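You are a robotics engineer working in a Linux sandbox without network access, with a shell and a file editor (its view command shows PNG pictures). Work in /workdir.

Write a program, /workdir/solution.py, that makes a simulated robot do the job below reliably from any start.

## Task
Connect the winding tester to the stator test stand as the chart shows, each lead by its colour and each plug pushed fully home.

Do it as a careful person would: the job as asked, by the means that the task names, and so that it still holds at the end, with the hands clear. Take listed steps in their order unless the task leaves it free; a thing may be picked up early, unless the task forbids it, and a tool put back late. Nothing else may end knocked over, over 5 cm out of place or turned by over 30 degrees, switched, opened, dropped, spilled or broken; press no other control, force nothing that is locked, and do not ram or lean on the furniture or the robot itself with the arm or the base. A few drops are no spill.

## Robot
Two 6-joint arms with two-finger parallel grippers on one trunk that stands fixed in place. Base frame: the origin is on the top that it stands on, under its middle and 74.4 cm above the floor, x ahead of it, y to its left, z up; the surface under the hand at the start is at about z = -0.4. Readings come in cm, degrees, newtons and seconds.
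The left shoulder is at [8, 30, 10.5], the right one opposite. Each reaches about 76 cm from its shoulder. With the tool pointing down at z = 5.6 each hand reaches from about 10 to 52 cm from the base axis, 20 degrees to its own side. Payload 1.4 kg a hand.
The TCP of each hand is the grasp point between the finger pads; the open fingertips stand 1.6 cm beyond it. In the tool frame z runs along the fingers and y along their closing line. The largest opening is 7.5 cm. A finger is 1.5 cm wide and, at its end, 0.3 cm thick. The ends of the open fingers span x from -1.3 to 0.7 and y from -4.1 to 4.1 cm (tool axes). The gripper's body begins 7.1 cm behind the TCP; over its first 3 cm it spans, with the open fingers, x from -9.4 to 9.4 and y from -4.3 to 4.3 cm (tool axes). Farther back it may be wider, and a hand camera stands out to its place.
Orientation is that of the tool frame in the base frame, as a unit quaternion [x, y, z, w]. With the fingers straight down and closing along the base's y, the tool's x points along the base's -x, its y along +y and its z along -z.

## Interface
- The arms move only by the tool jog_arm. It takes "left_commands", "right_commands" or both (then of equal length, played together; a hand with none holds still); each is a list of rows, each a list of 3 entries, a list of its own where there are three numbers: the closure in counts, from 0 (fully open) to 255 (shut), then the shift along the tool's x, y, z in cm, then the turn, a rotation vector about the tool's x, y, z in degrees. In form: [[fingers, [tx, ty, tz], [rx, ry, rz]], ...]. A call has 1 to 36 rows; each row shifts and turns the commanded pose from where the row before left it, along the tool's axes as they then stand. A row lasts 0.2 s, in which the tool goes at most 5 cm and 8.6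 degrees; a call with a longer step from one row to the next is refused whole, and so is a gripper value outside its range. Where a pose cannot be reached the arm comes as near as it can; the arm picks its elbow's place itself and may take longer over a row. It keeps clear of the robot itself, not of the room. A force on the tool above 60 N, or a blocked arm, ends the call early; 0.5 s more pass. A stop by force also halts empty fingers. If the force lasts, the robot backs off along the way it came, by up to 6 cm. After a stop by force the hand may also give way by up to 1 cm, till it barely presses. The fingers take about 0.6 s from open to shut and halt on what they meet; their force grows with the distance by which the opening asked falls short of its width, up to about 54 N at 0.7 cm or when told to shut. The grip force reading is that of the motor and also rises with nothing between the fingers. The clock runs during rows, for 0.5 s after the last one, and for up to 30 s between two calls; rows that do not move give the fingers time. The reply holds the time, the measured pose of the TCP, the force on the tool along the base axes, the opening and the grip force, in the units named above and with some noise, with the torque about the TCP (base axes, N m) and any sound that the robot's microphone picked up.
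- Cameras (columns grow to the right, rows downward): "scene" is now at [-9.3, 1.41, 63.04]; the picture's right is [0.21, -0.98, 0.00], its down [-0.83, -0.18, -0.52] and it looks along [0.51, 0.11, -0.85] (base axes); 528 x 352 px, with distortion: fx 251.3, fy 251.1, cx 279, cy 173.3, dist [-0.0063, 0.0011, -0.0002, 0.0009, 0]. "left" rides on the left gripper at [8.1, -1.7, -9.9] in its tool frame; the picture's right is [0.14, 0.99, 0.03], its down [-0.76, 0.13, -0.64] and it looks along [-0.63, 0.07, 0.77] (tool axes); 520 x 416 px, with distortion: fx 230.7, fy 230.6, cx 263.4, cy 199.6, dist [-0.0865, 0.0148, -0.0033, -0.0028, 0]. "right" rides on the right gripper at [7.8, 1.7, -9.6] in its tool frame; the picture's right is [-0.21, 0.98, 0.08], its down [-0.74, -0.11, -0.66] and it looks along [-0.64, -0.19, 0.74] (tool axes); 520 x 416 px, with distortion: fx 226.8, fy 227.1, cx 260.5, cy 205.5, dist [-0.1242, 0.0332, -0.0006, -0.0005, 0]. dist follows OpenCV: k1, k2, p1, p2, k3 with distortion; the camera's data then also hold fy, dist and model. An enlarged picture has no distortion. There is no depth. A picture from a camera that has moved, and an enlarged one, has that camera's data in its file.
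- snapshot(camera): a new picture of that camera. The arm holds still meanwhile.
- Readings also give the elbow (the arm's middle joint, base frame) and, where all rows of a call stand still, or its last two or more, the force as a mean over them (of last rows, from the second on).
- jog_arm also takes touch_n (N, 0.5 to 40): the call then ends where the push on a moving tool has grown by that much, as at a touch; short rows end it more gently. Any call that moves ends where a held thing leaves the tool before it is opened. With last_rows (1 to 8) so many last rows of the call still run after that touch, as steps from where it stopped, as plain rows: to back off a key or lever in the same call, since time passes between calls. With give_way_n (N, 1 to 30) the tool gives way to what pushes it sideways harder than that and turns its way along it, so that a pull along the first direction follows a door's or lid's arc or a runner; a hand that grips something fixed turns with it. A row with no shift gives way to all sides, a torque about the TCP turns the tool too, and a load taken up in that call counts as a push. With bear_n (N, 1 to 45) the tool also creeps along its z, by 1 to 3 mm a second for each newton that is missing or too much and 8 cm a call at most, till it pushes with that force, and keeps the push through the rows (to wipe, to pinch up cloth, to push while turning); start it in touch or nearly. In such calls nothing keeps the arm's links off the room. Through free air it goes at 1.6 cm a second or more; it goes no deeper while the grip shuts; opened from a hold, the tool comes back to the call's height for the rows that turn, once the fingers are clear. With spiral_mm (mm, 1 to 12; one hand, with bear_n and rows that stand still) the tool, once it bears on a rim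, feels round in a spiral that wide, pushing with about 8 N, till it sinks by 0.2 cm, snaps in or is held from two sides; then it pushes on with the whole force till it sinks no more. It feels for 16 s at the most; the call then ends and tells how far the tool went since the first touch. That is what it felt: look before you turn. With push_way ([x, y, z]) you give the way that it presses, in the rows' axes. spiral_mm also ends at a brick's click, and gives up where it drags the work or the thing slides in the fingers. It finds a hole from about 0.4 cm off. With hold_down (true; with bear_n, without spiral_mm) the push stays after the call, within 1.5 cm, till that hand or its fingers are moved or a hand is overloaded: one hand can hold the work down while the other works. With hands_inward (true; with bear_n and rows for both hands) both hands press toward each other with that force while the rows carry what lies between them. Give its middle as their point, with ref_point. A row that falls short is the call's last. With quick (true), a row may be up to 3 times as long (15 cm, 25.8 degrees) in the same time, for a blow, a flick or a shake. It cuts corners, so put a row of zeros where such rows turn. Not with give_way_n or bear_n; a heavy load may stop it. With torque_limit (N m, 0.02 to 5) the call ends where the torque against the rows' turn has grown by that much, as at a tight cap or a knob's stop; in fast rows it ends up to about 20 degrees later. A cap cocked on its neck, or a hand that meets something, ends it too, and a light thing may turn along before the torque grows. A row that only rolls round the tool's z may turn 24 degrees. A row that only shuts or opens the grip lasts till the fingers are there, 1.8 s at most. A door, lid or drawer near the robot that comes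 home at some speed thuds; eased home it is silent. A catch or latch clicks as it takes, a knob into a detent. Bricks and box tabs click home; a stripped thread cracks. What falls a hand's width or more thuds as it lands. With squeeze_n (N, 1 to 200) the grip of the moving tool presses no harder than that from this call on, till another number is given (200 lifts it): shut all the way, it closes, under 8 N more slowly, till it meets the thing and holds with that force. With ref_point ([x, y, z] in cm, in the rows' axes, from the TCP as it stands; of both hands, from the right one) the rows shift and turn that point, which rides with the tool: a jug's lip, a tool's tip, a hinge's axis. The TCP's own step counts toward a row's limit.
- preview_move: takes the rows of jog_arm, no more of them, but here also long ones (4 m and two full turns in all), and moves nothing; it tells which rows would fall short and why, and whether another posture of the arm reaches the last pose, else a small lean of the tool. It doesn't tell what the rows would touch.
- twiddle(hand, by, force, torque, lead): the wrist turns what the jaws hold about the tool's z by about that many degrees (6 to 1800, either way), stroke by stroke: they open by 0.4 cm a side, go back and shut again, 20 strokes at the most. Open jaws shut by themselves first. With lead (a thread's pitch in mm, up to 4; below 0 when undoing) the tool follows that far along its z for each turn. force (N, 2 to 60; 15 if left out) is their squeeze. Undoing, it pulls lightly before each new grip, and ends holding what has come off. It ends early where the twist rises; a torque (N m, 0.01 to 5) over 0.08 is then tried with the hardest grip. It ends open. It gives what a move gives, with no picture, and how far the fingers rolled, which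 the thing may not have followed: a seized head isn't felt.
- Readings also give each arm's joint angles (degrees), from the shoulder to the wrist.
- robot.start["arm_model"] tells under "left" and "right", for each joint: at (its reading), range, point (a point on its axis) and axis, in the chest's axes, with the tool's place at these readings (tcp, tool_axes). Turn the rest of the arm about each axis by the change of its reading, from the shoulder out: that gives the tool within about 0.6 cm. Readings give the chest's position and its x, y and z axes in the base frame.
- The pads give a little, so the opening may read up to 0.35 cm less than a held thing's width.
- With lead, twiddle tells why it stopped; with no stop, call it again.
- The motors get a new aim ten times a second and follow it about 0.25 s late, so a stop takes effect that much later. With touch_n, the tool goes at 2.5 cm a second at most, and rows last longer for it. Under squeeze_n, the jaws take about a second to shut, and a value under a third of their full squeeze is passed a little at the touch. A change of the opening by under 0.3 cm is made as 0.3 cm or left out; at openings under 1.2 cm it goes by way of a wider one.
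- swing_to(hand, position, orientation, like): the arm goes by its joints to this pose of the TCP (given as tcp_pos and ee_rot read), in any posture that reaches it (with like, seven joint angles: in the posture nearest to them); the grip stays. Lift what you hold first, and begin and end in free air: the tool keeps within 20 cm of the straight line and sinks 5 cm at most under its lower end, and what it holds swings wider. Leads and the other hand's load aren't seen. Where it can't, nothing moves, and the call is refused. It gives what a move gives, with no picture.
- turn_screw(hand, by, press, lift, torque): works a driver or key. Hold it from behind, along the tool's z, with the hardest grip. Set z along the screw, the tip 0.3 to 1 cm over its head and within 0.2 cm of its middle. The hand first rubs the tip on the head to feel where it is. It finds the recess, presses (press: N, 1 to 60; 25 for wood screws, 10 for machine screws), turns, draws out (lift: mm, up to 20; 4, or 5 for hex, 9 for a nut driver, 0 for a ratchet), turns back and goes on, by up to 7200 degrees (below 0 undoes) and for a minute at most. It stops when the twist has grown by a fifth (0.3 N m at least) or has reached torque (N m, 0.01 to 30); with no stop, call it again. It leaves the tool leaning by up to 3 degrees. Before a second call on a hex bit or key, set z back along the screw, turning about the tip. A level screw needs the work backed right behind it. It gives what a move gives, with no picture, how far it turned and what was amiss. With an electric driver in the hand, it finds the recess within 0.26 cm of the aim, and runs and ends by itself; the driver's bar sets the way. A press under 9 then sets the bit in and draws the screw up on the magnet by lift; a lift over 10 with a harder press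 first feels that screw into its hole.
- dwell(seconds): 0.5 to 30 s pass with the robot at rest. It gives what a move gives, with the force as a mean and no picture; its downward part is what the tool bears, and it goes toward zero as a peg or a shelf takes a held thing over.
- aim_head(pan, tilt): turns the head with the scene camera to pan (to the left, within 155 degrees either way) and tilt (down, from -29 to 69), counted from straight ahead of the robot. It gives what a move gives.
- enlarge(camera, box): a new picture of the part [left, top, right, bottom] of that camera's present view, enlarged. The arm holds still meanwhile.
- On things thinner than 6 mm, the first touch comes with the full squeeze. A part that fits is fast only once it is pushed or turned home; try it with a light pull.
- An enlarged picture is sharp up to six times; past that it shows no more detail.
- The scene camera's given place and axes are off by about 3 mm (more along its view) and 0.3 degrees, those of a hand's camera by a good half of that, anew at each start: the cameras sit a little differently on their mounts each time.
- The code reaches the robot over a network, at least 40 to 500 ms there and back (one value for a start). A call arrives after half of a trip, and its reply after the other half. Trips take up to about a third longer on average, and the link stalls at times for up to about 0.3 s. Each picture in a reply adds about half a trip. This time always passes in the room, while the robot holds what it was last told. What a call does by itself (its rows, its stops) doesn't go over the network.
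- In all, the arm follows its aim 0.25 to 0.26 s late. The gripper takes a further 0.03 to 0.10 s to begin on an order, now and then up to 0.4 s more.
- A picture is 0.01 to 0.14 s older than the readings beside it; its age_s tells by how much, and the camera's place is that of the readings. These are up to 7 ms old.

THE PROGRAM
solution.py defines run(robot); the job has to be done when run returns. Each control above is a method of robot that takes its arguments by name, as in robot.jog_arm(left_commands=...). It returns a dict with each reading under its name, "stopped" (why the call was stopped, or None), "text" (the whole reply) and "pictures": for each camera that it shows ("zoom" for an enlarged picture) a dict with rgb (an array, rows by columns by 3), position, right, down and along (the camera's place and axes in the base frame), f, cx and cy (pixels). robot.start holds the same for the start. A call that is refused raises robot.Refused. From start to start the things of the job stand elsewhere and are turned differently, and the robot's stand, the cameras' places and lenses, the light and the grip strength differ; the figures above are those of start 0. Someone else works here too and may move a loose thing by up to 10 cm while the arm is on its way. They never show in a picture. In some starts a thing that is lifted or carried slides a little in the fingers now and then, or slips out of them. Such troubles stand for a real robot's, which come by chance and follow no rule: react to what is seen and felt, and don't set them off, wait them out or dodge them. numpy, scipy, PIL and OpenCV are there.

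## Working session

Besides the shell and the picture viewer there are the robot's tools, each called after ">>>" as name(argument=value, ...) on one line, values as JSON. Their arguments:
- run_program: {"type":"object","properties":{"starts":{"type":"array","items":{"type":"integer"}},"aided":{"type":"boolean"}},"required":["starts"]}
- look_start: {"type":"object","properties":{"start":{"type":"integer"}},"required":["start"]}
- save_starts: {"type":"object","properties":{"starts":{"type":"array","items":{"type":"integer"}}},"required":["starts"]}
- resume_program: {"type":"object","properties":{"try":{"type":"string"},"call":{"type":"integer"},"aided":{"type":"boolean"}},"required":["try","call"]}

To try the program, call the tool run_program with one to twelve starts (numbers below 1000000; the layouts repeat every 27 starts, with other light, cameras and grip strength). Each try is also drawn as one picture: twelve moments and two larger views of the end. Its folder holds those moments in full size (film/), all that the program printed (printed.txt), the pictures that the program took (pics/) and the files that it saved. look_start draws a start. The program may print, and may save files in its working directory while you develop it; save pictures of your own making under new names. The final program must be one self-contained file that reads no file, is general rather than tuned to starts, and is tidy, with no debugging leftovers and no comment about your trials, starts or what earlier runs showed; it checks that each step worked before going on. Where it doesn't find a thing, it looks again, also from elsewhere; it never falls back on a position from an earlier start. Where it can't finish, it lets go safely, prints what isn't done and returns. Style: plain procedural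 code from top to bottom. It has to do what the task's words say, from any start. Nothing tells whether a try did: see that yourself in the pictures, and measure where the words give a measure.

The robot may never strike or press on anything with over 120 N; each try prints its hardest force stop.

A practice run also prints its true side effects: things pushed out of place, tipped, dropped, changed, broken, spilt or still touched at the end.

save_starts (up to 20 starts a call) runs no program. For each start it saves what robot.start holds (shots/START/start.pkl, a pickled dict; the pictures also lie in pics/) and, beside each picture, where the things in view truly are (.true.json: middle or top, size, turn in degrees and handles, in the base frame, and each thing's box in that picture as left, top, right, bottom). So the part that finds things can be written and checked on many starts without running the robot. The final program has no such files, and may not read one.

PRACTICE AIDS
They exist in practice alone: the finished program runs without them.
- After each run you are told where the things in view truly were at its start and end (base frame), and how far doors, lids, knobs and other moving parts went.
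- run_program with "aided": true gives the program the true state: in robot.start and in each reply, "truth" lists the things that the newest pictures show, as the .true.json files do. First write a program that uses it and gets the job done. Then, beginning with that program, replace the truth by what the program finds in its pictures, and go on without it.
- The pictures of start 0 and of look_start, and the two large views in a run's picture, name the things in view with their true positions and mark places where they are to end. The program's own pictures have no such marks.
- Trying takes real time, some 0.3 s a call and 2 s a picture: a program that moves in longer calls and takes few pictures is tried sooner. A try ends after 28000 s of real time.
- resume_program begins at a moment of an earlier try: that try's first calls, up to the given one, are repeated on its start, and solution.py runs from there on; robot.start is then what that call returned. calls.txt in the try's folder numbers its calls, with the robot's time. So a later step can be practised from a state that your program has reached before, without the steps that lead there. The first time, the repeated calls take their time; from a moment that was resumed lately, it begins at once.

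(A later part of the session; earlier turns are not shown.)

```bash
cd /workdir && cat parts/70_plugging.py
```

```text
# ---------------------------------------------------------------- plugging in
# A tip is the place of the pin's end, counted from the socket's mouth in the panel's axes.

def pin_end(cell):
    return np.array([(PLUG_HALF[0] + PIN_LENGTH) * cell["scale"], 0.0, 0.0])


def tool_for(cell, hand, mouth, tip):
    """The tool's pose that holds the plug square to the panel with its pin's end at tip."""
    return chain(chain(mouth, (tip - pin_end(cell), np.eye(3))), invert(cell[hand]["held"]))


def joints_for(cell, hand, mouth, tip):
    return solve(cell[hand]["fitted"], [tool_for(cell, hand, mouth, tip)])[0][0]


def sight_socket(cell, hand, device, colour):
    """The pose of the socket's mouth and the held plug's tip, as the hand's camera sees them."""
    panel = sight_panel(cell, hand, device)
    if not panel:
        return None, None
    mouth = socket_pose(device, colour, panel)
    return mouth, place(chain(invert(mouth), chain(tool_pose(cell, hand), cell[hand]["held"])), pin_end(cell))


def socket_pose(device, colour, panel):
    return chain(panel, (socket_places(device)[device["sockets"][colour]], np.eye(3)))


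def measure_held(cell, hand, colour):
    """Measures where the plug sits in the fingers. False if it doesn't sit as it was taken."""
    arm, tool = cell[hand], tool_pose(cell, hand)
    guess = chain(tool, arm["held"])
    view = close_up(cell, hand, guess[0], 5)
    pose, quality = fit_plug(cell, view, colour, guess, [0.4, 0.3, 0.3, 0.3, 0.05, 0.05], 0.6)
    note("held", colour, chain(invert(guess), pose)[0], quality, chain(invert(pose), tool)[0] - plugging_grip(cell)[0])  #DBG
    if quality < 0.2 or not holds_plug(cell, hand):
        return False
    pitched = fit_pitch(cell, view, pose, 4.0)
    arm["held"] = chain(invert(tool), pitched or pose)
    return bool(pitched or colour == "black") and abs(invert(arm["held"])[0][0] - plugging_grip(cell)[0][0]) < 0.8


def inward_rates(arm, joints, mouth):
    """How many degrees each joint turns for a cm that the plug goes in."""
    return np.linalg.solve(forward(arm["fitted"], joints)[2][0], np.r_[mouth[1][:, 0], 0, 0, 0])


def run_up(cell, hand, mouth, tip, ways):
    """Backs off and brings the pin's end to tip, each joint turning the way it will turn going in."""
    arm, goal = cell[hand], joints_for(cell, hand, mouth, tip)
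    back = goal - ways * np.maximum(0.6 * np.abs(inward_rates(arm, goal, mouth)), 0.7)
    path = [read_joints(cell, hand) + leads(arm, -ways), back + leads(arm, -ways), back + leads(arm, ways)]
    return drive(cell, hand, path + list(np.linspace(back, goal, 4)[1:] + leads(arm, ways)), 1.5, rest=1)


def shove(cell, hand, mouth, tip, force, down):
    """Pushes the plug on with this force and wiggles it, so that the pin doesn't bind.

    Bearing down on it as well keeps the device from sliding on the bench."""
    arm, tip = cell[hand], tip + [0.15, 0, 0]
    pivot = chain(mouth, (tip - [max(tip[0] / 2, 0.2), 0, 0], np.eye(3)))
    tool = chain(invert(pivot), tool_for(cell, hand, mouth, tip))
    path, _ = solve(arm["fitted"], [chain(nudge(pivot, [0, 0, 0, 0, pitch, yaw]), tool) for pitch, yaw in WIGGLE])
    load = strain(arm, path[0], invert(tool)[0], mouth[1] @ [force, 0, -down])
    return drive(cell, hand, path + load + leads(arm, np.sign(inward_rates(arm, path[0], mouth))), 0.6, rest=1)


def find_hole(cell, hand, device, colour, mouth):
    """Feeds the pin into the socket, drawing back after each miss. A pin that is in creeps on, but not down."""
    arm = cell[hand]
    ways = np.sign(inward_rates(arm, joints_for(cell, hand, mouth, np.zeros(3)), mouth))
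    trim, across = np.zeros(3), np.array([0, 1, 1])
    for aside, up in HOLE_SEARCH:
        wanted = np.array([-0.85, aside, up + 0.1])
        for _ in range(4):
            if not run_up(cell, hand, mouth, wanted + trim, ways):
                return False
            mouth, tip = sight_socket(cell, hand, device, colour)
            if not mouth:
                return False
            note("line", tip - wanted)  #DBG
            trim -= (0.9 if np.linalg.norm(tip - wanted) > 0.35 else 0.55) * (tip - wanted)
            if np.linalg.norm((tip - wanted) * across) < 0.14:
                break
        drive(cell, hand, [joints_for(cell, hand, mouth, wanted + trim + [1.3, 0, 0]) + leads(arm, ways)], 0.25, rest=1)
        for force, down in ((2.5, 0.0), (4.0, 4.0), (0, 0)):
            depth = tip[0]
            mouth, tip = sight_socket(cell, hand, device, colour)
            if not mouth:
                return False
            note("FED", colour, device["kind"], "wanted", wanted, "tip", tip, "next", force, down)  #DBG
            astray = np.linalg.norm((tip - wanted) * across)
            if astray > 0.35:
                break
            if tip[0] > 0.25 or not force and astray < 0.2 and tip[0] > np.clip(depth + 0.02, -0.15, 0.1):
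                return True
            if force and not shove(cell, hand, mouth, tip, force, down):
                return False
        trim -= 0.3 * np.clip(tip - wanted, -0.3, 0.3) * across
    return False


def choose_hold(cell, hand, device, colour, working):
    """Merit and pose for this hand's shut fingers on the device's top, beside the other arm's working joints."""
    arm, side = cell[hand], SIDE[hand]
    across = socket_places(device)[device["sockets"][colour], 1] / device["scale"]
    tops = {"stand": [(9, 0, STATOR_HEIGHT)],
            "tester": [(x, share * across, PANEL_HEIGHT["tester"]) for x in (7, 10) for share in (0, 0.9)]}[device["kind"]]
    tops = place(device["pose"], (np.array(tops) - SOCKET_HEIGHT * UP) * device["scale"])
    outward = heading(tops[0] - arm["model"]["points"][0])
    tools = [(top - axes @ FINGER_CORNER, axes) for top in tops for axes in (
        hand_axes(outward - side * yaw, tilt) @ turn([0, 0, spin])
        for yaw, tilt, spin in itertools.product(range(-10, 61, 10), range(20, 81, 6), (-60, -30, 0, 30, 60)))]
    joints, room = solve(arm["fitted"], tools + [shifted(tool, 3 * UP) for tool in tools])
    centres, radii = arm_cloud(arm, joints[:len(tools)], 0.0)
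    apart = cloud_gap((centres, radii), arm_cloud(cell[OTHER[hand]], working, 2 * PLUG_HALF[1]))
    tips = np.array([tool[0] for tool in tools])
    clear = (room_at(cell, centres) - radii + 9 * (np.linalg.norm(centres - tips[:, None], axis=-1) < 4)).min(1)
    merits = (np.min([apart / 3.5, (room.reshape(2, -1).min(0) - 5) / 15, clear / 1.2], axis=0).clip(max=1)
              - 0.4 * np.array([tool[1][2, 2] for tool in tools]))
    note("hold", hand, merits.max(), "apart", apart[merits.argmax()], "clear", clear[merits.argmax()], joints[merits.argmax()].round())  #DBG
    return merits.max(), tools[merits.argmax()]


def plugging_hand(cell, device, colour):
    """The hand that is to plug this lead in, so that the other can hold the device."""
    mouth = socket_pose(device, colour, device["pose"])
    tools = [chain(chain(mouth, ([-back, 0, 0], np.eye(3))), plugging_grip(cell)) for back in (6, 1.5, -3)]
    merits = {}
    for hand in HANDS:
        joints, room = solve(cell[hand]["fitted"], tools)
        merits[hand] = (min(choose_hold(cell, OTHER[hand], device, colour, joints[1])[0], room.min() / 12, 1)
                        - np.linalg.norm(mouth[0] - cell[hand]["model"]["points"][0]) / 100)
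    note("hands", colour, device["kind"], merits)  #DBG
    return max(HANDS, key=merits.get)


def relax(cell, hand, pace=2.0):
    return drive(cell, hand, [read_joints(cell, hand) + leads(cell[hand], 0)], pace, rest=1)


def push(cell, hand, device, colour, forces, bearing):
    """Pushes ever harder, bearing down with a share of the force, and tells how that ends.

    The plug snaps "home", or is "stuck", or its pin skids "beside" the hole, or it has "slipped" in the fingers,
    or the device "slides"."""
    snaps, state = cell["snaps"], "slipped"
    mouth, first = sight_socket(cell, hand, device, colour)
    tip = first
    for before, force in zip((0, *forces), forces):
        down = max(min(bearing * force, 16 * bearing), 1.3 * (force - 20))
        was = mouth, tip
        if not mouth or not shove(cell, hand, mouth, tip, force, down):
            break
        mouth, tip = sight_socket(cell, hand, device, colour)
        if not mouth:
            break
        note("PUSH", colour, device["kind"], force, tip, gap(was[0], mouth)[[0, 1, 5]], turn_vector(mouth[1].T @ chain(tool_pose(cell, hand), cell[hand]["held"])[1]).round(1))  #DBG
        if cell["snaps"] > snaps:
            note("SNAP", colour, device["kind"], force)  #DBG
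            shove(cell, hand, mouth, tip, 0.75 * force, down)
            break
        if np.linalg.norm((tip - first)[1:]) > 0.3 or tip[0] > PIN_LENGTH + 0.4:
            state = "beside" if was[1][0] < 0.6 else "slipped"
            note("!!", state, force)  #DBG
            break
        if chain(invert(was[0]), mouth)[0][0] > 0.2 + 0.04 * (force - before):
            note("!! slid", force, round(chain(invert(was[0]), mouth)[0][0], 1))  #DBG
            device["slides_at"], state = min(device["slides_at"], max(force, 8)), "slides"
            break
    else:
        state = "stuck"
    relax(cell, hand)
    return "home" if cell["snaps"] > snaps else state


def press_home(cell, hand, device, colour):
    """Like push, up to the full force. If the device gives way, the other hand holds it down."""
    alone = [force for force in PUSHES if force < min(device["slides_at"] - 1, 29)]
    state = push(cell, hand, device, colour, alone, 0.8)
    if state not in ("stuck", "slides"):
        return state
    other, forces = OTHER[hand], [force for force in PUSHES if force > min(device["slides_at"] - 7, 13)]
    merit, hold = choose_hold(cell, other, device, colour, read_joints(cell, hand))
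    cell[other]["opening"] = 0.0
    if merit < 0.3 or not travel(cell, other, shifted(hold, 3 * UP)):
        note("!! no hold", merit)  #DBG
        state = push(cell, hand, device, colour, forces, 1.3)
    else:
        if glide(cell, other, shifted(hold, -0.9 * UP), 0.7):
            joints = read_joints(cell, other)
            load = strain(cell[other], joints, FINGER_CORNER, device["pose"][1] @ [-2, 0, -22])
            note("touch", tool_pose(cell, other)[0] - hold[0], hold[0], load)  #DBG
            if drive(cell, other, [joints + leads(cell[other], 0) + load], 1.0, rest=1):
                note("press", tool_pose(cell, other)[0] - hold[0], cell["reply"][other + "_contact_force"])  #DBG
                state = push(cell, hand, device, colour, forces, 0.6)
            note("after", tool_pose(cell, other)[0] - hold[0])  #DBG
            relax(cell, other)
        glide(cell, other, shifted(tool_pose(cell, other), 3 * UP))
    park(cell, other)
    return state


def leave_socket(cell, hand, device):
    relax(cell, hand)
    set_fingers(cell, hand, PICK_OPENING)
    cell[hand]["held"] = None
    glide(cell, hand, shifted(tool_pose(cell, hand), device["pose"][1] @ [-2.5, 0, 4.5]))


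def plug_in(cell, hand, device, colour):
    """Takes the held plug to its socket and pushes it in. False if it isn't home."""
    before = shifted(tool_for(cell, hand, socket_pose(device, colour, device["pose"]), np.array([-2.0, 0, 0])), 2.5 * UP)
    if not travel(cell, hand, before, 2.5) or not measure_held(cell, hand, colour):
        note("!! not held")  #DBG
        return False
    mouth, _ = sight_socket(cell, hand, device, colour)
    snaps, state = cell["snaps"], "beside"
    found = (mouth and glide(cell, hand, tool_for(cell, hand, mouth, np.array([-1.3, 0, 0])), 1.0)
             and find_hole(cell, hand, device, colour, mouth))
    if cell["snaps"] > snaps:
        state = "home"
    elif found:
        state = press_home(cell, hand, device, colour)
    if state == "beside":
        relax(cell, hand)
        glide(cell, hand, shifted(tool_pose(cell, hand), -1.5 * device["pose"][1][:, 0]))
        glide(cell, hand, before)
        return False
    device["plugged"][colour] = state == "home"
    note("PLUGGED", colour, device["kind"], device["plugged"][colour])  #DBG
    leave_socket(cell, hand, device)
    return device["plugged"][colour]


def press_again(cell, hand, device, colour):
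    """Takes a new grip on a plug that stands out of its socket and pushes it in. False if it isn't home."""
    arm = cell[hand]
    plug = np.array([1.0, 0, 0]) - pin_end(cell), np.eye(3)
    grip = chain(plug, plugging_grip(cell))
    arm["opening"] = PICK_OPENING
    note("== AGAIN", colour, device["kind"])  #DBG
    if not travel(cell, hand, chain(socket_pose(device, colour, device["pose"]), shifted(grip, [-2.5, 0, 4.5]))):
        return False
    for shift in ([-0.5, 0, 2.0], [0, 0, 0]):
        panel = sight_panel(cell, hand, device)
        if not panel or not glide(cell, hand, chain(socket_pose(device, colour, panel), shifted(grip, shift)), 1.0, 0.12):
            break
    else:
        set_fingers(cell, hand, 0.0)
        panel = sight_panel(cell, hand, device)
        if panel and holds_plug(cell, hand):
            arm["held"] = chain(invert(tool_pose(cell, hand)), chain(socket_pose(device, colour, panel), plug))
            device["plugged"][colour] = press_home(cell, hand, device, colour) in ("home", "stuck")
    note("PLUGGED", colour, device["kind"], device["plugged"][colour])  #DBG
    leave_socket(cell, hand, device)
    return device["plugged"][colour]
```

```bash
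cd /workdir && cat parts/80_freeing.py parts/90_job.py
```

```text
# ---------------------------------------------------------------- leads that are caught

def silhouette(cell, device):
    """The part of the map that a device covers, as the head camera sees it."""
    eye = cell["lenses"]["scene"]["pose"][0]
    covered = np.zeros(cell["maps"]["black"].shape, np.uint8)
    for pose, low, high in device_boxes(device):
        rays = place(pose, list(itertools.product(*zip(low, high)))) - eye
        corners = map_pixels(eye + rays * (lying_height(cell) - eye[2]) / rays[:, 2:])
        cv2.fillConvexPoly(covered, cv2.convexHull(corners.round().astype(np.int32)), 1)
    return covered > 0


def pinned_lead(cell):
    """The colour of a lead that runs in under a device and comes out elsewhere, and that device; or None."""
    devices = list(cell["devices"].values())
    distances = [ndimage.distance_transform_edt(~silhouette(cell, device)) / MAP_RES for device in devices]
    for colour, (device, away) in itertools.product(sorted(COLOURS, key="black".__eq__), zip(devices, distances)):
        before = place(invert(device["pose"]), map_points(0))[..., 0] < 0.9 * DEVICE_DEPTH
        shown = lead_patches(cell, colour) & before & (np.min(distances, axis=0) > 0.3)
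        pieces, _ = ndimage.label(ndimage.binary_dilation(shown, iterations=6))
        ends = [piece for piece in np.unique(pieces[shown & (away < 1.5)]) if away[pieces == piece].max() > 3.5]
        holding = {pieces[tuple(map_pixels(pose[0])[::-1].astype(int))] for _, pose in likely_plugs(cell, colour)[:2]}
        if len(ends) > 1 and len(holding) > 1:
            return colour, device
    return None


def brace(cell, hand, device):
    """Leans shut fingers lightly on the top of a device's panel. False if the hand doesn't get there."""
    arm, ahead = cell[hand], device["pose"][1][:, 0]
    nose = FINGER_CORNER - [FINGER_SLOPE[1][0], 0, 0]
    spots = [(0, SIDE[hand] * aside, PANEL_HEIGHT[device["kind"]] - SOCKET_HEIGHT - 1.3) for aside in (0, 2.2, 6.6)]
    tools = [(point - axes @ nose, axes) for point in place(device["pose"], np.array(spots) * device["scale"])
             for axes in (hand_axes(heading(ahead) - SIDE[hand] * 20, tilt) for tilt in (52, 64))]
    joints, room = solve(arm["fitted"], tools)
    tool, joints = tools[np.argmax(room > 6)], joints[np.argmax(room > 6)]
    load = strain(arm, joints, nose, BRACING * ahead) + leads(arm, np.sign(inward_rates(arm, joints, device["pose"])))
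    arm["opening"] = 0.0
    note("brace", room)  #DBG
    return (room.max() > 6 and travel(cell, hand, shifted(tool, 1.5 * UP - 3 * ahead))
            and glide(cell, hand, shifted(tool, -ahead), 1.0, within=0.15) and drive(cell, hand, [joints + load], 0.4))


def pull_free(cell, colour, device):
    """Draws a lead out from under the front of a device, while the other hand keeps the device from following."""
    plugs = sorted(loose_plugs(cell, colour, 2), key=lambda plug: -place(invert(device["pose"]), plug[0])[0])
    for plug, far_plug in zip(plugs, plugs[::-1]):
        local = place(invert(device["pose"]), plug[0])
        option = choose_grip(cell, HANDS[int(local[1] < 0)], colour, plug)
        if not option:
            continue
        _, hand, grip = option
        note("== FREE", colour, hand)  #DBG
        braced = False
        if take(cell, hand, colour, plug, grip):
            positions, axes, cost = free_spots(cell, colour, plug)
            short = np.linalg.norm(plug[0] - far_plug[0]) + 3 - np.linalg.norm(positions - far_plug[0], axis=1)
            behind = place(invert(device["pose"]), positions)[:, 0] + 13
            spots = positions, axes, cost + 0.5 * np.maximum(short, 0) + np.maximum(behind, 0)
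            spot = choose_spot(cell, hand, spots, hand, [grip], 0)
            braced = spot and brace(cell, OTHER[hand], device)
            note("!! braced", braced)  #DBG
            cell[hand]["most_lag"] = PULLING_LAG
            out = device["pose"][1] @ [min(-5 - local[0], 0), np.sign(local[1]), 1.5]
            if spot and glide(cell, hand, shifted(tool_pose(cell, hand), out)):
                set_down(cell, hand, spot)
            cell[hand]["most_lag"] = SNAG_LAG
            relax(cell, hand)
            snapshot(cell, "scene")  #DBG
        let_go(cell, hand)
        if braced:
            relax(cell, OTHER[hand], 0.4)
            glide(cell, OTHER[hand], shifted(tool_pose(cell, OTHER[hand]), -5 * device["pose"][1][:, 0]))
        return


def tug_lead(cell, colour):
    """Takes a lead by its cable, near a loose end, and draws that end toward the middle of the bench."""
    shown = lead_patches(cell, colour)
    covered = ndimage.binary_opening(shown, np.ones((9, 9)))
    for device in cell["devices"].values():
        covered |= silhouette(cell, device)
    points = map_points(lying_height(cell))[shown & ~ndimage.binary_dilation(covered, iterations=40)][::8]
    poses = [(point, turn([0, 0, heading(np.linalg.svd(points[apart < 1.5] - point)[2][0]) + flip]))
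             for point, apart in zip(points[::3], cdist(points[::3], points)) for flip in (0, 180)]
    if not poses:
        return
    points, middle = np.array([pose[0] for pose in poses]), np.array([*BENCH_MIDDLE, lying_height(cell)])
    ends = [pose[0] for _, pose in likely_plugs(cell, colour)[:1]]
    merits = 2 * np.minimum(sample(room_on_bench(cell, colour), map_pixels(points)), 2.0)
    merits += 0.15 * (-cdist(points, ends)[:, 0] if ends else cdist(points, [middle])[:, 0])
    for device in cell["devices"].values():
        if colour in device["plugged"]:
            merits -= np.maximum(20 - cdist(points, [socket_pose(device, colour, device["pose"])[0]])[:, 0], 0)
    tools = [chain(pose, grip_pose(cell, hand_axes(0, 0), 0.0, -0.2)) for pose in poses]
    merits = [merits - 3 * times_tried(cell, hand, tools) + 10 * (ease(cell, hand, tools) > 0.6) for hand in HANDS]
    side, best = np.unravel_index(np.argmax(merits), np.shape(merits))
    hand, tool = HANDS[side], tools[best]
    note("== TUG", colour, hand, tool[0].round())  #DBG
    cell[hand]["tried"].append(tool)
    cell[hand]["opening"] = PICK_OPENING + 0.6
    if travel(cell, hand, raised(tool, HOVER)) and glide(cell, hand, tool, 0.7, within=0.2):
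        if 0.1 < set_fingers(cell, hand, 0.0) < 0.7 and glide(cell, hand, raised(tool, 3.0)):
            way = middle - points[best]
            path, room = solve(cell[hand]["fitted"], [shifted(tool, 3 * UP + step * unit(way)) for step in (3, 6, 9)])
            carry(cell, hand, path[room > 0], 1.5)
            glide(cell, hand, shifted(tool_pose(cell, hand), -2 * UP))
        note("!! tugged", cell["reply"][hand + "_width"])  #DBG
    let_go(cell, hand)


# ---------------------------------------------------------------- the job

def standing_out(cell, device, colour, view):
    """How far a plug stands out of its socket in a view of the panel, or None if it isn't there."""
    home = socket_places(device)[device["sockets"][colour]] - [PLUG_HALF[0] * cell["scale"], 0, 0], np.eye(3)
    pose, quality = max((fit_plug(cell, view, colour, shifted(home, [-out, 0, 0]), [0.4, 0.03, 0.01, 8, 0.5, 0.5], 0.2,
                                  front=0.3) for out in (0.0, 0.5, 1.0)), key=lambda fit: fit[1])
    note("seat", device["kind"], colour, device["plugged"][colour], home[0][0] - pose[0][0], quality)  #DBG
    return home[0][0] - pose[0][0] if quality > 0.12 else None


def look_round(cell):
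    """With the hands out of the way, sees where the devices and the leads now are and which plugs are still home."""
    for hand in HANDS:
        park(cell, hand)
    views = [follow_device(cell, device) for device in cell["devices"].values()]
    map_leads(cell)
    for device, view in zip(cell["devices"].values(), views):
        for colour, home in list(device["plugged"].items()) if view else ():
            out, count = standing_out(cell, device, colour, view), len(open_devices(cell, colour))
            if out is not None:
                device["plugged"][colour] = home and out < 0.38
            elif not home or len(loose_plugs(cell, colour, count + 1)) > count:
                del device["plugged"][colour]
            if home and not device["plugged"].get(colour): note("!! CAME OUT", colour, device["kind"], out)  #DBG


def open_devices(cell, colour):
    """The devices that still lack this lead, from left to right."""
    return sorted((device for device in cell["devices"].values() if colour not in device["plugged"]),
                  key=lambda device: -device["pose"][0][1])


def unfinished(cell, colour):
    return [device for device in cell["devices"].values() if not device["plugged"].get(colour)]


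def next_lead(cell, setbacks, layings):
    """The lead to go on with: a begun one first, then the one nearest to the devices."""
    def rank(colour):
        count = len(open_devices(cell, colour))
        ahead = [max(place(invert(device["pose"]), pose[0])[0] for device in cell["devices"].values()) + pose[0][0]
                 for _, pose in likely_plugs(cell, colour)[:count]]
        return setbacks[colour] // 3, count, not layings[colour], -max(ahead, default=0)

    return min((colour for colour in COLOURS if unfinished(cell, colour) and setbacks[colour] < 9),
               key=rank, default=None)


def plan_end(cell, device, colour, plug):
    """Merit, picking hand, grip and plugging hand for one end of a lead. The grip is None for the plugging grip."""
    plugger = plugging_hand(cell, device, colour)
    if ready_to_plug(cell, plugger, colour, plug):
        return np.inf, plugger, None, plugger
    return *(choose_grip(cell, plugger, colour, plug) or (-np.inf, None, None)), plugger


def advance_lead(cell, colour, layings):
    """Plugs one end of a lead in, or lays it ready for that. False if neither came off."""
    for device in unfinished(cell, colour):
        if colour in device["plugged"]:
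            return press_again(cell, plugging_hand(cell, device, colour), device, colour)
    devices = open_devices(cell, colour)
    plugs = sorted(seek_plugs(cell, colour, len(devices)), key=lambda plug: -plug[0][1])
    if len(plugs) < len(devices):
        devices = [min(devices, key=lambda device: abs(device["pose"][0][1] - plug[0][1])) for plug in plugs]
    plans = [(*plan_end(cell, device, colour, plug), device, plug) for device, plug in zip(devices, plugs)]
    _, hand, grip, plugger, device, plug = max(plans, key=lambda plan: plan[0], default=[None] * 6)
    if not hand:
        note("!! no way", colour, len(plugs))  #DBG
        tug_lead(cell, colour)
        return False
    note("== PLUG", colour, device["kind"], hand, plugger, "direct" if not grip else "flip" if grip[1][1, 1] < 0 else "fwd")  #DBG
    done = False
    plug = take(cell, hand, colour, plug, grip or plugging_grip(cell))
    if plug:
        slip_out(cell, hand, colour, plug)
    ready = plug and lift(cell, hand)
    if ready and grip:
        spots = free_spots(cell, colour, plug)
        spot = hand == plugger and grip[1][1, 1] > 0 and choose_spot(cell, hand, spots, hand, [plugging_grip(cell)], 0)
        ready = spot and set_down(cell, hand, spot) and regrip(cell, hand, colour) and lift(cell, hand)
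        if not spot:
            grips = [plugging_grip(cell), grip_pose(cell, hand_axes(0, 14), 0.0, 0.45)]
            spring = np.sign(heading(plug[1][:, 0])) * min(20 + 12 * layings[colour], 50)
            spot = choose_spot(cell, hand, spots, plugger, grips, spring)
            layings[colour] += 1
            done = spot and set_down(cell, hand, spot) and layings[colour] < 3
            note("!! laid")  #DBG
    if ready:
        layings[colour] = 0
        done = plug_in(cell, hand, device, colour)
    let_go(cell, hand)
    return done


def learn_work_place(cell):
    """Finds the devices, reads the chart and learns where the hands truly are. Tells what is amiss, or None."""
    if not survey_devices(cell):
        return "the tester and the test stand were not both found"
    if not read_chart(cell):
        return "the chart could not be read"
    for hand in HANDS:
        cell[hand]["sightings"] = []
        placed = calibrate(cell, hand) or calibrate(cell, hand)
        park(cell, hand)
        if not placed:
            return f"the {hand} hand's camera did not find the panels"
    return None


def free_leads(cell):
    """Draws out any lead that a device stands on. True if there was one, so that the device now stands otherwise."""
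    for count in range(4):
        look_round(cell)
        pinned = pinned_lead(cell)
        if not pinned or count == 3:
            return count > 0
        pull_free(cell, *pinned)


def connect_leads(cell):
    """Goes from lead to lead, with a look round after each step, till all are home or none can be helped."""
    setbacks, layings = dict.fromkeys(COLOURS, 0), dict.fromkeys(COLOURS, 0)
    look_round(cell)
    for _ in range(MOST_STEPS):
        colour = next_lead(cell, setbacks, layings)
        if checkpoint(cell) or sum(setbacks.values()) > 8: break  #DBG
        if not colour:
            break
        if not advance_lead(cell, colour, layings):
            note("SETBACK", colour)  #DBG
            setbacks[colour] += 1
            if setbacks[colour] % 3 == 0 and open_devices(cell, colour):
                look_round(cell)
                tug_lead(cell, colour)
        elif not layings[colour]:
            for hand in HANDS:
                cell[hand]["tried"] = []
        look_round(cell)


def run(robot):
    cell = {"robot": robot, "reply": robot.start, "table": -0.55, "devices": {}, "snaps": 0,
            "lenses": {camera: as_view(picture) for camera, picture in robot.start["pictures"].items()}}
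    for hand in HANDS:
        cell[hand] = new_arm(robot.start, hand)
    for hand in HANDS:
        park(cell, hand)
    amiss = learn_work_place(cell) or free_leads(cell) and learn_work_place(cell)
    if amiss:
        print(f"Not done: no lead is connected, because {amiss}.")
        return
    connect_leads(cell)
    for colour in COLOURS:
        for device in unfinished(cell, colour):
            print(f"Not done: the {colour} lead is not home in the {device['kind']}.")
```

```bash
cd /workdir && cat parts/30_plugs.py parts/50_looking.py
```

```text
# ---------------------------------------------------------------- the plugs
# A plug's frame lies in the middle of its body: x toward the pin, z up.

def lying_height(cell):
    return cell["table"] + PLUG_HALF[2] * cell["scale"]


def level(pose):
    return pose[0], turn([0, 0, heading(pose[1][:, 0])])


def upright(pose):
    """Like level, but a plug that clearly slopes keeps its slope."""
    slope = -np.degrees(np.arcsin(pose[1][2, 0]))
    return nudge(level(pose), [0, 0, 0, 0, slope * (abs(slope) > 5), 0])


def tints(image):
    """Red over green, blue over green and brightness, all as logarithms."""
    red, green, blue = np.moveaxis(np.log(np.asarray(image, np.float32) + 8), -1, 0)
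    return np.stack([red - green, blue - green, np.maximum(red, np.maximum(green, blue))], -1)


def tinged(tint, colour, least):
    """From 0 to 1, how clearly each tint is that colour's, with more than the least share of its strength."""
    wanted = np.array(TINTS[colour], np.float32)
    share = tint[..., :2] @ wanted / (wanted @ wanted)
    aligned = share * np.linalg.norm(wanted) / (np.linalg.norm(tint[..., :2], axis=-1) + 1e-6)
    return np.clip((share - least) / 0.25, 0, 1) * np.clip((aligned - 0.8) / 0.08, 0, 1)


def likeness(image, colour):
    """From 0 to 1, how much each pixel looks like a lead of that colour."""
    tint = tints(image)
    if colour != "black":
        return tinged(tint, colour, 0.45)
    darker = np.percentile(tint[..., 2], 75) - tint[..., 2]
    return np.clip((darker - 0.45) / 0.3, 0, 1) * np.clip((0.45 - np.linalg.norm(tint[..., :2], axis=-1)) / 0.2, 0, 1)


def plug_stencil(yaw, res):
    """Weights that answer to a plug seen from above: body and tail on, all round it off."""
    x, y = np.mgrid[4.4:-4.41:-1 / res, 4.4:-4.41:-1 / res]
    along, across, _ = np.moveaxis(np.stack([x, y, 0 * x], -1) @ turn([0, 0, yaw]), -1, 0)
    across = np.abs(across)
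    parts = [(1.0, (np.abs(along) < 1.4) & (across < 0.55)),
             (-0.7, (np.abs(along) < 1.8) & (np.abs(across - 1.45) < 0.25)),
             (-0.6, (np.abs(along - 2.75) < 0.45) & (across < 0.7)),
             (-0.4, (np.abs(along + 3.1) < 0.5) & (np.abs(across - 1.0) < 0.35)),
             (0.3, (np.abs(along + 2.9) < 0.7) & (across < 0.17))]
    return sum(weight * part / part.sum() for weight, part in parts).astype(np.float32)


def plug_candidates(shown, height):
    """Likely poses of plugs in a map of one colour, the best first."""
    small = blur(shown, 1.0)[::2, ::2]
    yaws = np.arange(0, 360, 10)
    scores = np.array([cv2.filter2D(small, -1, plug_stencil(yaw, MAP_RES / 2)) for yaw in yaws])
    best = scores.max(0)
    peaks = np.argwhere((best == ndimage.maximum_filter(best, 11)) & (best > 0.55))
    peaks = sorted(map(tuple, peaks), key=lambda peak: -best[peak])
    points = map_points(height)[::2, ::2]
    return [(best[peak], (points[peak], turn([0, 0, yaws[scores[:, peak[0], peak[1]].argmax()]])))
            for peak in peaks]


def plug_cloud(scale):
    """Points on the rounded corners of a plug's body."""
    ways = [way for way in itertools.product((0, 0.3, 0.62, 1), repeat=3) if max(way) == 1]
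    corner = PLUG_HALF - PLUG_ROUNDING + PLUG_ROUNDING * unit(ways)
    return scale * np.concatenate([corner * signs for signs in itertools.product((-1, 1), repeat=3)])


def outline(view, pose, cloud):
    """Points of a convex body that lie on its outline in the picture, and the outward normals there."""
    pixels = project(view, place(pose, cloud))
    hull = cv2.convexHull(pixels.astype(np.float32), returnPoints=False).ravel()
    hull = np.r_[hull, hull[0]]
    sides = np.diff(pixels[hull], axis=0)
    along = np.r_[0, np.cumsum(np.linalg.norm(sides, axis=1))]
    spots = (np.arange(96) + 0.5) / 96 * along[-1]
    points = np.stack([np.interp(spots, along, values) for values in cloud[hull].T], -1)
    return points, unit(sides[np.searchsorted(along, spots) - 1][:, ::-1] * [1, -1])


def fill(view, points):
    """The pixels that the hull of these points covers."""
    mask = np.zeros(view["image"].shape[:2], np.float32)
    return cv2.fillConvexPoly(mask, cv2.convexHull(project(view, points).round().astype(np.int32)), 1.0)


def find_edges(view, shown, pixels, normals, reach, width):
    """Where the colour ends along each normal, and how clearly."""
    steps = np.arange(-reach - width, reach + width, 0.5)
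    spots = pixels[:, None] + normals[:, None] * steps[:, None]
    window = np.r_[np.ones(round(2 * width)), 0, -np.ones(round(2 * width))] / round(2 * width)
    drop = ndimage.correlate1d(sample(shown, spots), window, axis=1)
    slope = np.linalg.norm(ndimage.gaussian_filter1d(sample(view["image"], spots), 1.6, axis=1, order=1), axis=-1)
    score = np.clip(drop, 0, 1) ** 2 * np.sqrt(slope) * np.clip(1.2 - 0.5 * np.abs(steps) / reach, 0, 1)
    best = np.clip((score * (np.abs(steps) <= reach)).argmax(1), 3, len(steps) - 4)
    each = np.arange(len(pixels))
    best += np.argmax([slope[each, best + k] for k in range(-2, 3)], axis=0) - 2
    return steps[best] + 0.5 * peak_offset(*(slope[each, best + k] for k in (-1, 0, 1))), drop[each, best]


def edge_likeness(view, colour, per_cm, rim, pale):
    """Like likeness, for close views.

    With pale, a face also counts that is only faintly tinged against the rim round the plug.
    Black is told from its soft shadow by being darker than what lies next to it."""
    tint = tints(blur(view["image"], max(1.0, 0.02 * per_cm)))
    if colour != "black":
        shown = tinged(tint, colour, 0.45)
        ground = tint[(rim > 0) & (shown < 0.5)]
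        return 0.4 * shown + 0.6 * tinged(tint - np.median(ground, axis=0), colour, 0.1) if pale and len(ground) else shown
    grey = np.clip((0.5 - np.linalg.norm(tint[..., :2], axis=-1)) / 0.2, 0, 1)
    return 0.5 + 0.5 * np.minimum(np.tanh((blur(tint[..., 2], 0.15 * per_cm) - tint[..., 2]) / 0.08), grey)


def fit_plug(cell, view, colour, guess, doubt, search, first_turn=(0, 0, 0), front=np.inf):
    """The plug's pose from its outline, and the share of the outline that fits.

    doubt tells how far the guess may be off along and about its own axes;
    the plug is sought up to search cm from it. The outline counts up to x = front.
    Seen from behind, the long faces mirror the room, so that only the rear face counts."""
    cloud = whole = plug_cloud(cell["scale"])
    if unit(guess[0] - view["pose"][0]) @ guess[1][:, 0] > 0.945:
        cloud = whole[whole[:, 0] < 0]
    per_cm = view["f"][0] / ((guess[0] - view["pose"][0]) @ view["pose"][1][:, 2])
    change = np.r_[0.0, 0.0, 0.0, first_turn]
    body, hull, around = (fill(view, place(nudge(guess, change), points))
                          for points in (cloud, whole, whole + 0.3 * np.sign(whole)))
    if per_cm < 0 or body.sum() < (0.8 * per_cm) ** 2:
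        return guess, 0.0
    rim = around - hull
    shown = edge_likeness(view, colour, per_cm, rim, cloud is whole)
    if colour == "black":
        soft = blur(body, 0.1 * per_cm)
        body, rim = body * (1 - soft), soft * (1 - body)
    left, top, wide, high = cv2.boundingRect(around.astype(np.uint8))
    stencil = (body / body.sum() - 0.7 * rim / max(rim.sum(), 1))[top:top + high, left:left + wide]
    far = round(search * per_cm)
    area = np.pad(shown, far)[top:top + high + 2 * far, left:left + wide + 2 * far]
    away = np.hypot(*np.mgrid[-far:far + 1, -far:far + 1]) / far
    shift = np.array(cv2.minMaxLoc(cv2.matchTemplate(area, stencil, cv2.TM_CCORR) - 0.1 * away ** 2)[3]) - far
    for reach in (None, 0.35, 0.2, 0.12, 0.08):
        points, normals = outline(view, nudge(guess, change), cloud)
        pixels = project(view, place(nudge(guess, change), points))
        if reach is None:
            offsets, clear, noise = normals @ shift, np.ones(len(points)), 0.3
        else:
            offsets, clear = find_edges(view, shown, pixels, normals, max(reach * per_cm, 2), max(0.1 * per_cm, 2))
            noise = max(reach / 4, 0.5 / per_cm)
        weight = np.clip((clear - 0.12) / 0.25, 0, 1) * (points[:, 0] < front)

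        def errors(change):
            moved = project(view, place(nudge(guess, change), points)) - pixels
            return ((moved * normals).sum(1) - offsets) / per_cm / noise

        def misfit(change):
            error = errors(change)
            return np.r_[0.5 * weight * np.sign(error) * np.sqrt(np.log1p(error ** 2)), change / doubt]

        change = least_squares(misfit, change, x_scale=[0.1, 0.1, 0.1, 3, 3, 3], max_nfev=15).x
    keep("fit", view=view, colour=colour, guess=guess, doubt=doubt, search=search, scale=cell["scale"], pose=nudge(guess, change), edges=pixels + normals * offsets[:, None], weight=weight)  #DBG
    return nudge(guess, change), np.mean(weight * (np.abs(errors(change)) < 2))


def fit_pitch(cell, view, pose, doubt):
    """Tips a plug that is seen from behind about its rear face, till its top ends where the picture shows; or None."""
    pitches = np.arange(-9, 9.01, 0.1)
    rear = np.array([(PLUG_ROUNDING - PLUG_HALF[0]) * cell["scale"], 0, 0])
    poses = [chain(nudge(pose, [*rear, 0, -pitch, 0]), (-rear, np.eye(3))) for pitch in pitches]
    edge = np.outer(np.linspace(-0.3, 0.3, 25), [0, 1, 0]) + PLUG_HALF[2] * cell["scale"] * UP
    pixels = project(view, [place(each, edge - rear) for each in poses])
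    start = project(view, place(pose, edge + rear))
    beyond = (pixels - start)[:, 0] @ unit(pixels[-1, 0] - pixels[0, 0]) > 0.3 * np.linalg.norm(start[-1] - start[0])
    slope = np.linalg.norm(np.median(ndimage.gaussian_filter1d(
        np.log(sample(view["image"], pixels) + 20), 2.0, axis=0, order=1), axis=1), axis=1) * beyond
    earlier = np.maximum.accumulate(np.r_[np.zeros(8), slope[:-8]])
    score = slope / (earlier + 0.004) * np.exp(-0.5 * (pitches / doubt) ** 2)
    best = (score * (slope == ndimage.maximum_filter1d(slope, 9))).argmax()
    note("pitch", pitches[best], score[best], slope[best] * 100)  #DBG
    amend(pose=poses[best] if score[best] > 1.0 else pose)  #DBG
    return poses[best] if score[best] > 1.0 else None


# ---------------------------------------------------------------- looking

def snapshot(cell, camera):
    view = as_view(cell["robot"].snapshot(camera=camera)["pictures"][camera])
    view["id"] = STAT["pics"]  #DBG
    if camera in HANDS:
        view["pose"] = chain(tool_pose(cell, camera), cell[camera]["mount"])
    cell["lenses"][camera] = view
    return view


def turn_head(cell, pan, tilt):
    cell["robot"].aim_head(pan=pan, tilt=tilt)
    snapshot(cell, "scene")


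def close_up(cell, camera, point, span):
    """An enlarged picture that shows span cm from side to side round a point."""
    lens = cell["lenses"][camera]
    if camera in HANDS:
        lens = {**lens, "pose": chain(tool_pose(cell, camera), cell[camera]["mount"])}
    size = np.array(lens["image"].shape[1::-1])
    depth = max((point - lens["pose"][0]) @ lens["pose"][1][:, 2], 1.0)
    box = np.ceil(size * np.clip(span * lens["f"][0] / depth / size[0], 1 / 6, 0.9))
    corner = np.clip(project(lens, point) - box / 2, 0, size - box).round()
    reply = cell["robot"].enlarge(camera=camera, box=np.r_[corner, corner + box].astype(int).tolist())
    view = as_view(reply["pictures"]["zoom"])
    view["id"] = STAT["pics"]  #DBG
    return {**view, "pose": lens["pose"]}


def scan_bench(cell):
    """Enlarged pictures of the head camera that together show the whole work place."""
    return [close_up(cell, "scene", np.array([x, y, cell["table"]]), 52) for x in (43, 19) for y in (32, 0, -32)]


def survey_devices(cell):
    """Finds both devices in the head camera's pictures. False if one is missing."""
    found = {}
    for pose in 2 * HEAD_POSES:
        turn_head(cell, *pose)
        for kind, device in find_socket_rows(cell, scan_bench(cell)).items():
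            if measure_panel(cell, device, close_up(cell, "scene", device["pose"][0] + UP, 31)):
                found[kind] = device
        if len(found) == len(PANEL_HEIGHT):
            cell.update(devices=found, scale=np.mean([device["scale"] for device in found.values()]))
            return True
    return False


def follow_device(cell, device):
    """Finds a device again, also if it has been moved. Gives a close view in its panel's frame, or None."""
    for shift in sorted(itertools.product((0, -5, 5, -10, 10), repeat=2), key=np.linalg.norm):
        guess = shifted(device["pose"], [*shift, 0])
        view = close_up(cell, "scene", guess[0] + UP, 31)
        camera = locate_camera({**device, "pose": guess}, view, 2.0)
        if camera:
            sockets = socket_places(device)
            seen = project({**view, "pose": camera}, sockets)

            def misfit(spot):
                return (project(view, place(panel_pose(cell, *spot, device["scale"]), sockets)) - seen).ravel()

            spot = least_squares(misfit, [*guess[0][:2], heading(guess[1][:, 0])]).x
            note("follow", device["kind"], shift, spot, STAT)  #DBG
            device["pose"] = panel_pose(cell, *spot, device["scale"])
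            return {**view, "pose": chain(invert(device["pose"]), view["pose"])}
    note("follow FAILED", device["kind"])  #DBG
    return None


def behind_something(cell, point):
    """Whether the head camera sees a device or the robot on its way to this point."""
    eye = cell["lenses"]["scene"]["pose"][0]
    return room_at(cell, point + np.outer(np.linspace(0, 0.25, 30), eye - point)).min() < -0.2


def map_leads(cell):
    """Maps where each colour shows on the bench."""
    image, seen = table_map(scan_bench(cell), lying_height(cell))
    cell["maps"] = {colour: likeness(blur(image, 1.0), colour) * seen for colour in COLOURS}
    keep_map(image)  #DBG


def lead_patches(cell, colour):
    """Where a lead shows on the map. Small dark patches, and those that hug another lead, are shadows."""
    if colour != "black":
        return cell["maps"][colour] > 0.5
    beside = ndimage.binary_dilation(np.any([lead_patches(cell, name) for name in TINTS], axis=0), iterations=2)
    patches, _ = ndimage.label(ndimage.binary_opening((cell["maps"]["black"] > 0.8) & ~beside, np.ones((2, 2))))
    return (patches > 0) & (np.bincount(patches.ravel())[patches] > 1.5 * MAP_RES ** 2)


def room_on_bench(cell, colour):
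    """A map of how far it is to the nearest lead of another colour."""
    own = ndimage.binary_dilation(lead_patches(cell, colour), iterations=2)
    others = np.any([lead_patches(cell, name) for name in COLOURS if name != colour], axis=0)
    return ndimage.distance_transform_edt(own | ~others).astype(np.float32) / MAP_RES


def likely_plugs(cell, colour):
    return [(score, pose) for score, pose in plug_candidates(cell["maps"][colour], lying_height(cell))
            if not behind_something(cell, pose[0])]


def loose_plugs(cell, colour, count):
    """Poses of up to count plugs of a colour that lie on the bench."""
    found = []
    for score, guess in likely_plugs(cell, colour)[:6]:
        if sum(merit > 1.7 for merit, _ in found) == count:
            break
        view = close_up(cell, "scene", guess[0], 20)
        pose, quality = fit_plug(cell, view, colour, guess, [0.5, 0.5, 0.02, 3, 3, 10], 0.6)
        note("candidate", colour, pose[0], heading(pose[1][:, 0]), score, quality)  #DBG
        found.append((score + quality, level(pose)))
    return [pose for merit, pose in sorted(found, key=lambda each: -each[0])[:count] if merit > 1.3]


def seek_plugs(cell, colour, count):
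    """Like loose_plugs, but turns the head and looks again till a plug shows."""
    plugs = loose_plugs(cell, colour, count)
    if plugs:
        return plugs
    for pose in HEAD_POSES[::-1]:
        note("!! seek", colour)  #DBG
        turn_head(cell, *pose)
        map_leads(cell)
        plugs = loose_plugs(cell, colour, count)
        if plugs:
            turn_head(cell, *HEAD_POSES[0])
            break
    return plugs


def sight_panel(cell, hand, device):
    """The panel's pose as this hand's camera sees it, or None."""
    view = snapshot(cell, hand)
    camera = locate_camera(device, view, 1.0)
    if not camera: note("NO PANEL", STAT)  #DBG
    return camera and chain(view["pose"], invert(camera))


def calibrate(cell, hand):
    """Shows the panels to the hand's camera from several sides, to learn where the hand truly is."""
    arm = cell[hand]
    arm["opening"] = FULL_OPENING
    far, near = sorted(cell["devices"].values(), key=lambda device: SIDE[hand] * device["pose"][0][1])
    for device, back, aside, up, yaw, tilt in ((near, 11, 0, 9, 0, 20), (near, 10, 6, 5, -25, 25), (near, 7, 0, 4, 0, 38),
                                               (near, 10, -6, 5, 25, 25), (far, 9, 5, 6, -25, 38)):
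        pose = np.array([-back, SIDE[hand] * aside, up]), hand_axes(SIDE[hand] * yaw, tilt)
        if travel(cell, hand, chain(device["pose"], pose)):
            camera = locate_camera(device, snapshot(cell, hand), 1.5 if arm["sightings"] else 5.0)
            note("sighting", hand, camera is not None, STAT)  #DBG
            if camera:
                add_sighting(cell, hand, chain(device["pose"], camera))
    return len(arm["sightings"]) > 1
```

```bash
cd /workdir && cat /tmp/t5.py; cat dev/build.py dev/ed.py dev/sum.py; ls runs | tail -20; cat dev/f.sh dev/lg.sh
```

```text
exec(open('/workdir/dev/pre.py').read()); exec(open('/workdir/dev/lay.py').read()); VERB[0]=False
def hook(device, edge, axes):
    ridges = np.array(list(itertools.product((0, -1), (-0.33, 0.33), [-1])))
    ways = ridges @ axes.T @ device["pose"][1]
    slopes = np.degrees(np.arctan2(ways[:, 2], -ways[:, 0]))
    ridge = ridges[slopes.argmin()]
    point = FINGER_CORNER + ridge * [1.13, 1, 0] + 1.8 * unit(ridge)
    return (edge - axes @ point, axes), point, slopes.min()
def best_hook(cell,hand,device,colour,working):
    arm, side = cell[hand], SIDE[hand]
    across = socket_places(device)[device["sockets"][colour], 1] / device["scale"]
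    E = {"stand": [(10.3, 0, STATOR_HEIGHT)], "tester": [(13, y, 11.2) for y in {across, across/2, 0, 5*side, 9*side}]}[device["kind"]]
    edges = place(device["pose"], (np.array(E) - SOCKET_HEIGHT * UP) * device["scale"])
    outward = heading(edges[0] - arm["model"]["points"][0])
    S=list(itertools.product(range(-30, 81, 10), range(20, 75, 6), range(-100,101,25)))
    H=[hook(device,e,hand_axes(outward - side * yaw, tilt) @ turn([0, 0, spin]))+(y[1],(yaw,tilt,spin)) for e,y in zip(edges,E) for yaw,tilt,spin in S]
    H=[h for h in H if h[2]>15]
    joints,room=solve(arm['fitted'],[h[0] for h in H]); H=[h for h,r in zip(H,room) if r>5]; joints=joints[room>5]
    if not H: return 0,'none'
    centres, radii = arm_cloud(arm, joints, 0.0)
    apart = cloud_gap((centres, radii), arm_cloud(cell[OTHER[hand]], working, 2 * PLUG_HALF[1]))
    tips = np.array([h[0][0] for h in H])
    clear = (room_at(cell, centres) - radii + 9 * (np.linalg.norm(centres - tips[:, None], axis=-1) < 4.5)).min(1)
    best=0,'blocked'
    for h,q,a,c in zip(H,joints,apart,clear):
        if a<1.5 or c<1.0: continue
        s=np.radians(min(h[2]+8,55)); f=np.array([-np.sin(s),0,-np.cos(s)])
        per=strain(arm,q,h[1],device['pose'][1]@f); F=min(20/np.abs(per).max(),35)
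        lo,hi=arm['model']['range'].T; F=min(F,(np.where(per>0,hi-q,q-lo)/np.abs(per)).min())
        lever=(12+h[3]*np.sign(across-h[3]+1e-9))/(12+across*np.sign(across-h[3]+1e-9))
        cap=F*(np.sin(s)+.3*np.cos(s))*lever
        if cap>best[0]: best=cap,f"{h[2]:.0f}°{F:.0f}N"+(str(h[4]).replace(' ','') if V else '')
    return best
for s in LAYOUTS[:14]:
    cell,T=true_cell(s); o=[]; V=s in(5,)
    for dev in cell['devices'].values():
        for colour in sorted(COLOURS,key=dev['sockets'].get)[::2]:
            mouth = socket_pose(dev, colour, dev["pose"])
            tools = [chain(chain(mouth, ([-back, 0, 0], np.eye(3))), plugging_grip(cell)) for back in (6, 1.5, -3)]
            r=[]
            for hand in HANDS:
                j,room=solve(cell[hand]['fitted'],tools)
                if room.min()>4: r.append((*best_hook(cell,OTHER[hand],dev,colour,j[1]),hand[0]))
            c=max(r); o.append(f"{dev['kind'][0]}{dev['sockets'][colour]}{c[2]} {c[0]:.0f} {c[1]}")
    print(s,' | '.join(o),flush=True)
import sys,glob
# build.py [final | dev] [file.py ...] ["python line" ...]
args=sys.argv[1:]
s=''.join(open(f).read() for f in sorted(glob.glob('/workdir/parts/*.py')))
if 'final' in args: s=''.join(l for l in s.splitlines(True) if not l.rstrip().endswith('#DBG')).rstrip()+'\n'
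else:
    s+=''.join(open(f).read() for f in args if f.endswith('.py'))
    s+=open('/workdir/dev/prelude.py').read()
    s+=''.join(a+'\n' for a in args if '=' in a)
compile(s,'solution.py','exec'); open('/workdir/solution.py','w').write(s); print(args,len(s.splitlines()),'lines')
def sub(path,old,new,count=1):
    p='/workdir/parts/'+path; s=open(p).read()
    assert s.count(old)>=1,(path,old)
    assert count!=1 or s.count(old)==1,(path,old,s.count(old))
    open(p,'w').write(s.replace(old,new))
def func(path,name,new):
    import re
    p='/workdir/parts/'+path; s=open(p).read()
    i=s.index(f'def {name}('); m=re.search(r'\n\n\n(?=def |# ---|$)',s[i:]); j=i+m.end()
    open(p,'w').write(s[:i]+(new.strip('\n')+'\n\n\n' if new else '')+s[j:])
import sys,glob,re
for d in sorted(glob.glob(f'/workdir/runs/{sys.argv[1]}_start*'),key=lambda d:int(d.split('start')[1])):
    if sys.argv[2:] and d.split('start')[1] not in sys.argv[2:]: continue
    o=[]; nl=nf=0; last=None; dev={}; n=0
    for l in open(d+'/log.txt'):
        m=re.match(r'\[(\d+) (\d+)s\] (.*)',l)
        if not m:
            if 'Error' in l or 'Refused' in l: o.append(l.strip()[:120])
            continue
        c,t,x=m.groups(); w=re.sub(r'[][(),]|array',' ',x).split()
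        if not w: continue
        if w[0]=='==': o.append(f"| {c} "+(f"{w[2][:3]}>{w[3][0]} {w[4][0]}{w[5][0]}{w[6][:2]}" if w[1]=='PLUG' else ' '.join(w[1:]))); nl=nf=0; last=None
        elif w[0]=='line': nl+=1
        elif w[0]=='FED': nf+=w[-1]=='0.00'
        elif w[0]=='PUSH': last=w
        elif w[0]=='touch': o.append(f"hold@{last[3]}" if last else 'hold')
        elif w[0]=='SNAP': o.append(f"s{w[3]}")
        elif w[0]=='PLUGGED': n+=w[3]=='True'; o.append((f"f{nf}" if nf>2 else '')+(f" FALSE last@{last and last[3]}({last and last[4]})" if w[3]=='False' else ''))
        elif w[0]=='SETBACK': o.append(f'SETB'+(f'(l{nl}f{nf})' if nl else ''))
        elif w[0]=='TAKE': o.append(f'TF{w[2]}@{c}')
        elif w[0]=='follow' and w[1]!='FAILED': dev.setdefault(w[1][0],[]).append([float(v) for v in w[4:7]])
        elif w[0]=='SAYS' and 'snap' not in x and 'so far' not in x: o.append(f"<{c}:"+(re.sub(r'SAYS |.*\(row \d+: (the arm would )?|stopped in row \d+ \(\w+ hand\):|the force on the tool passed its','',x)[:36])+'>')
        elif w[0] in('NO','!!') or 'FAILED' in x: o.append(f'<{c}:'+re.sub(r'\.? +',' ',x[3:])[:40]+'>' if w[0]=='!!' else f'<{c}:{x[:14]}>')
        elif w[0]=='END': o.append(f'END {c} {t}s')
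    mv=' '.join(f"{k}:{v[-1][0]-v[0][0]:.1f},{v[-1][1]-v[0][1]:.1f},{v[-1][2]-v[0][2]:.0f}" for k,v in dev.items())
    print('##',d.split('start')[1],f'[{n}/10 {mv}]',' '.join(filter(None,o)))
021_start5
021_start6
022_start0
022_start2
022_start23
022_start6
023_start0
023_start1
023_start11
023_start3
023_start6
024_start1
024_start3
024_start4
025_start1
025_start2
025_start3
025_start4
025_start5
025_start7
#!/bin/bash
awk -F'[[ ]' -v a=$2 -v b=$3 '{if ($0 ~ /^\[[0-9]+ /) c=$2+0} c>=a && c<=b' runs/$1/log.txt | grep -vE "settle|hold |hands|seat|follow [ts]${4:+|$4}" | sed -E 's/  +/ /g; s/np.float64//g; s/ [0-9]+s\]/]/; s/\. / /g' | cut -c1-170
#!/bin/bash
# lg.sh run from to [extra exclusion]
awk -F'[[ ]' -v a=$2 -v b=$3 '{if ($0 ~ /^\[[0-9]+ /) c=$2+0} c>=a && c<=b' runs/$1/log.txt | grep -vE "so far|drive|settle|travel|arm fit|sighting|follow t|follow s${4:+|$4}" | sed -E 's/  +/ /g; s/np.float64//g; s/array//g' | cut -c1-170
```

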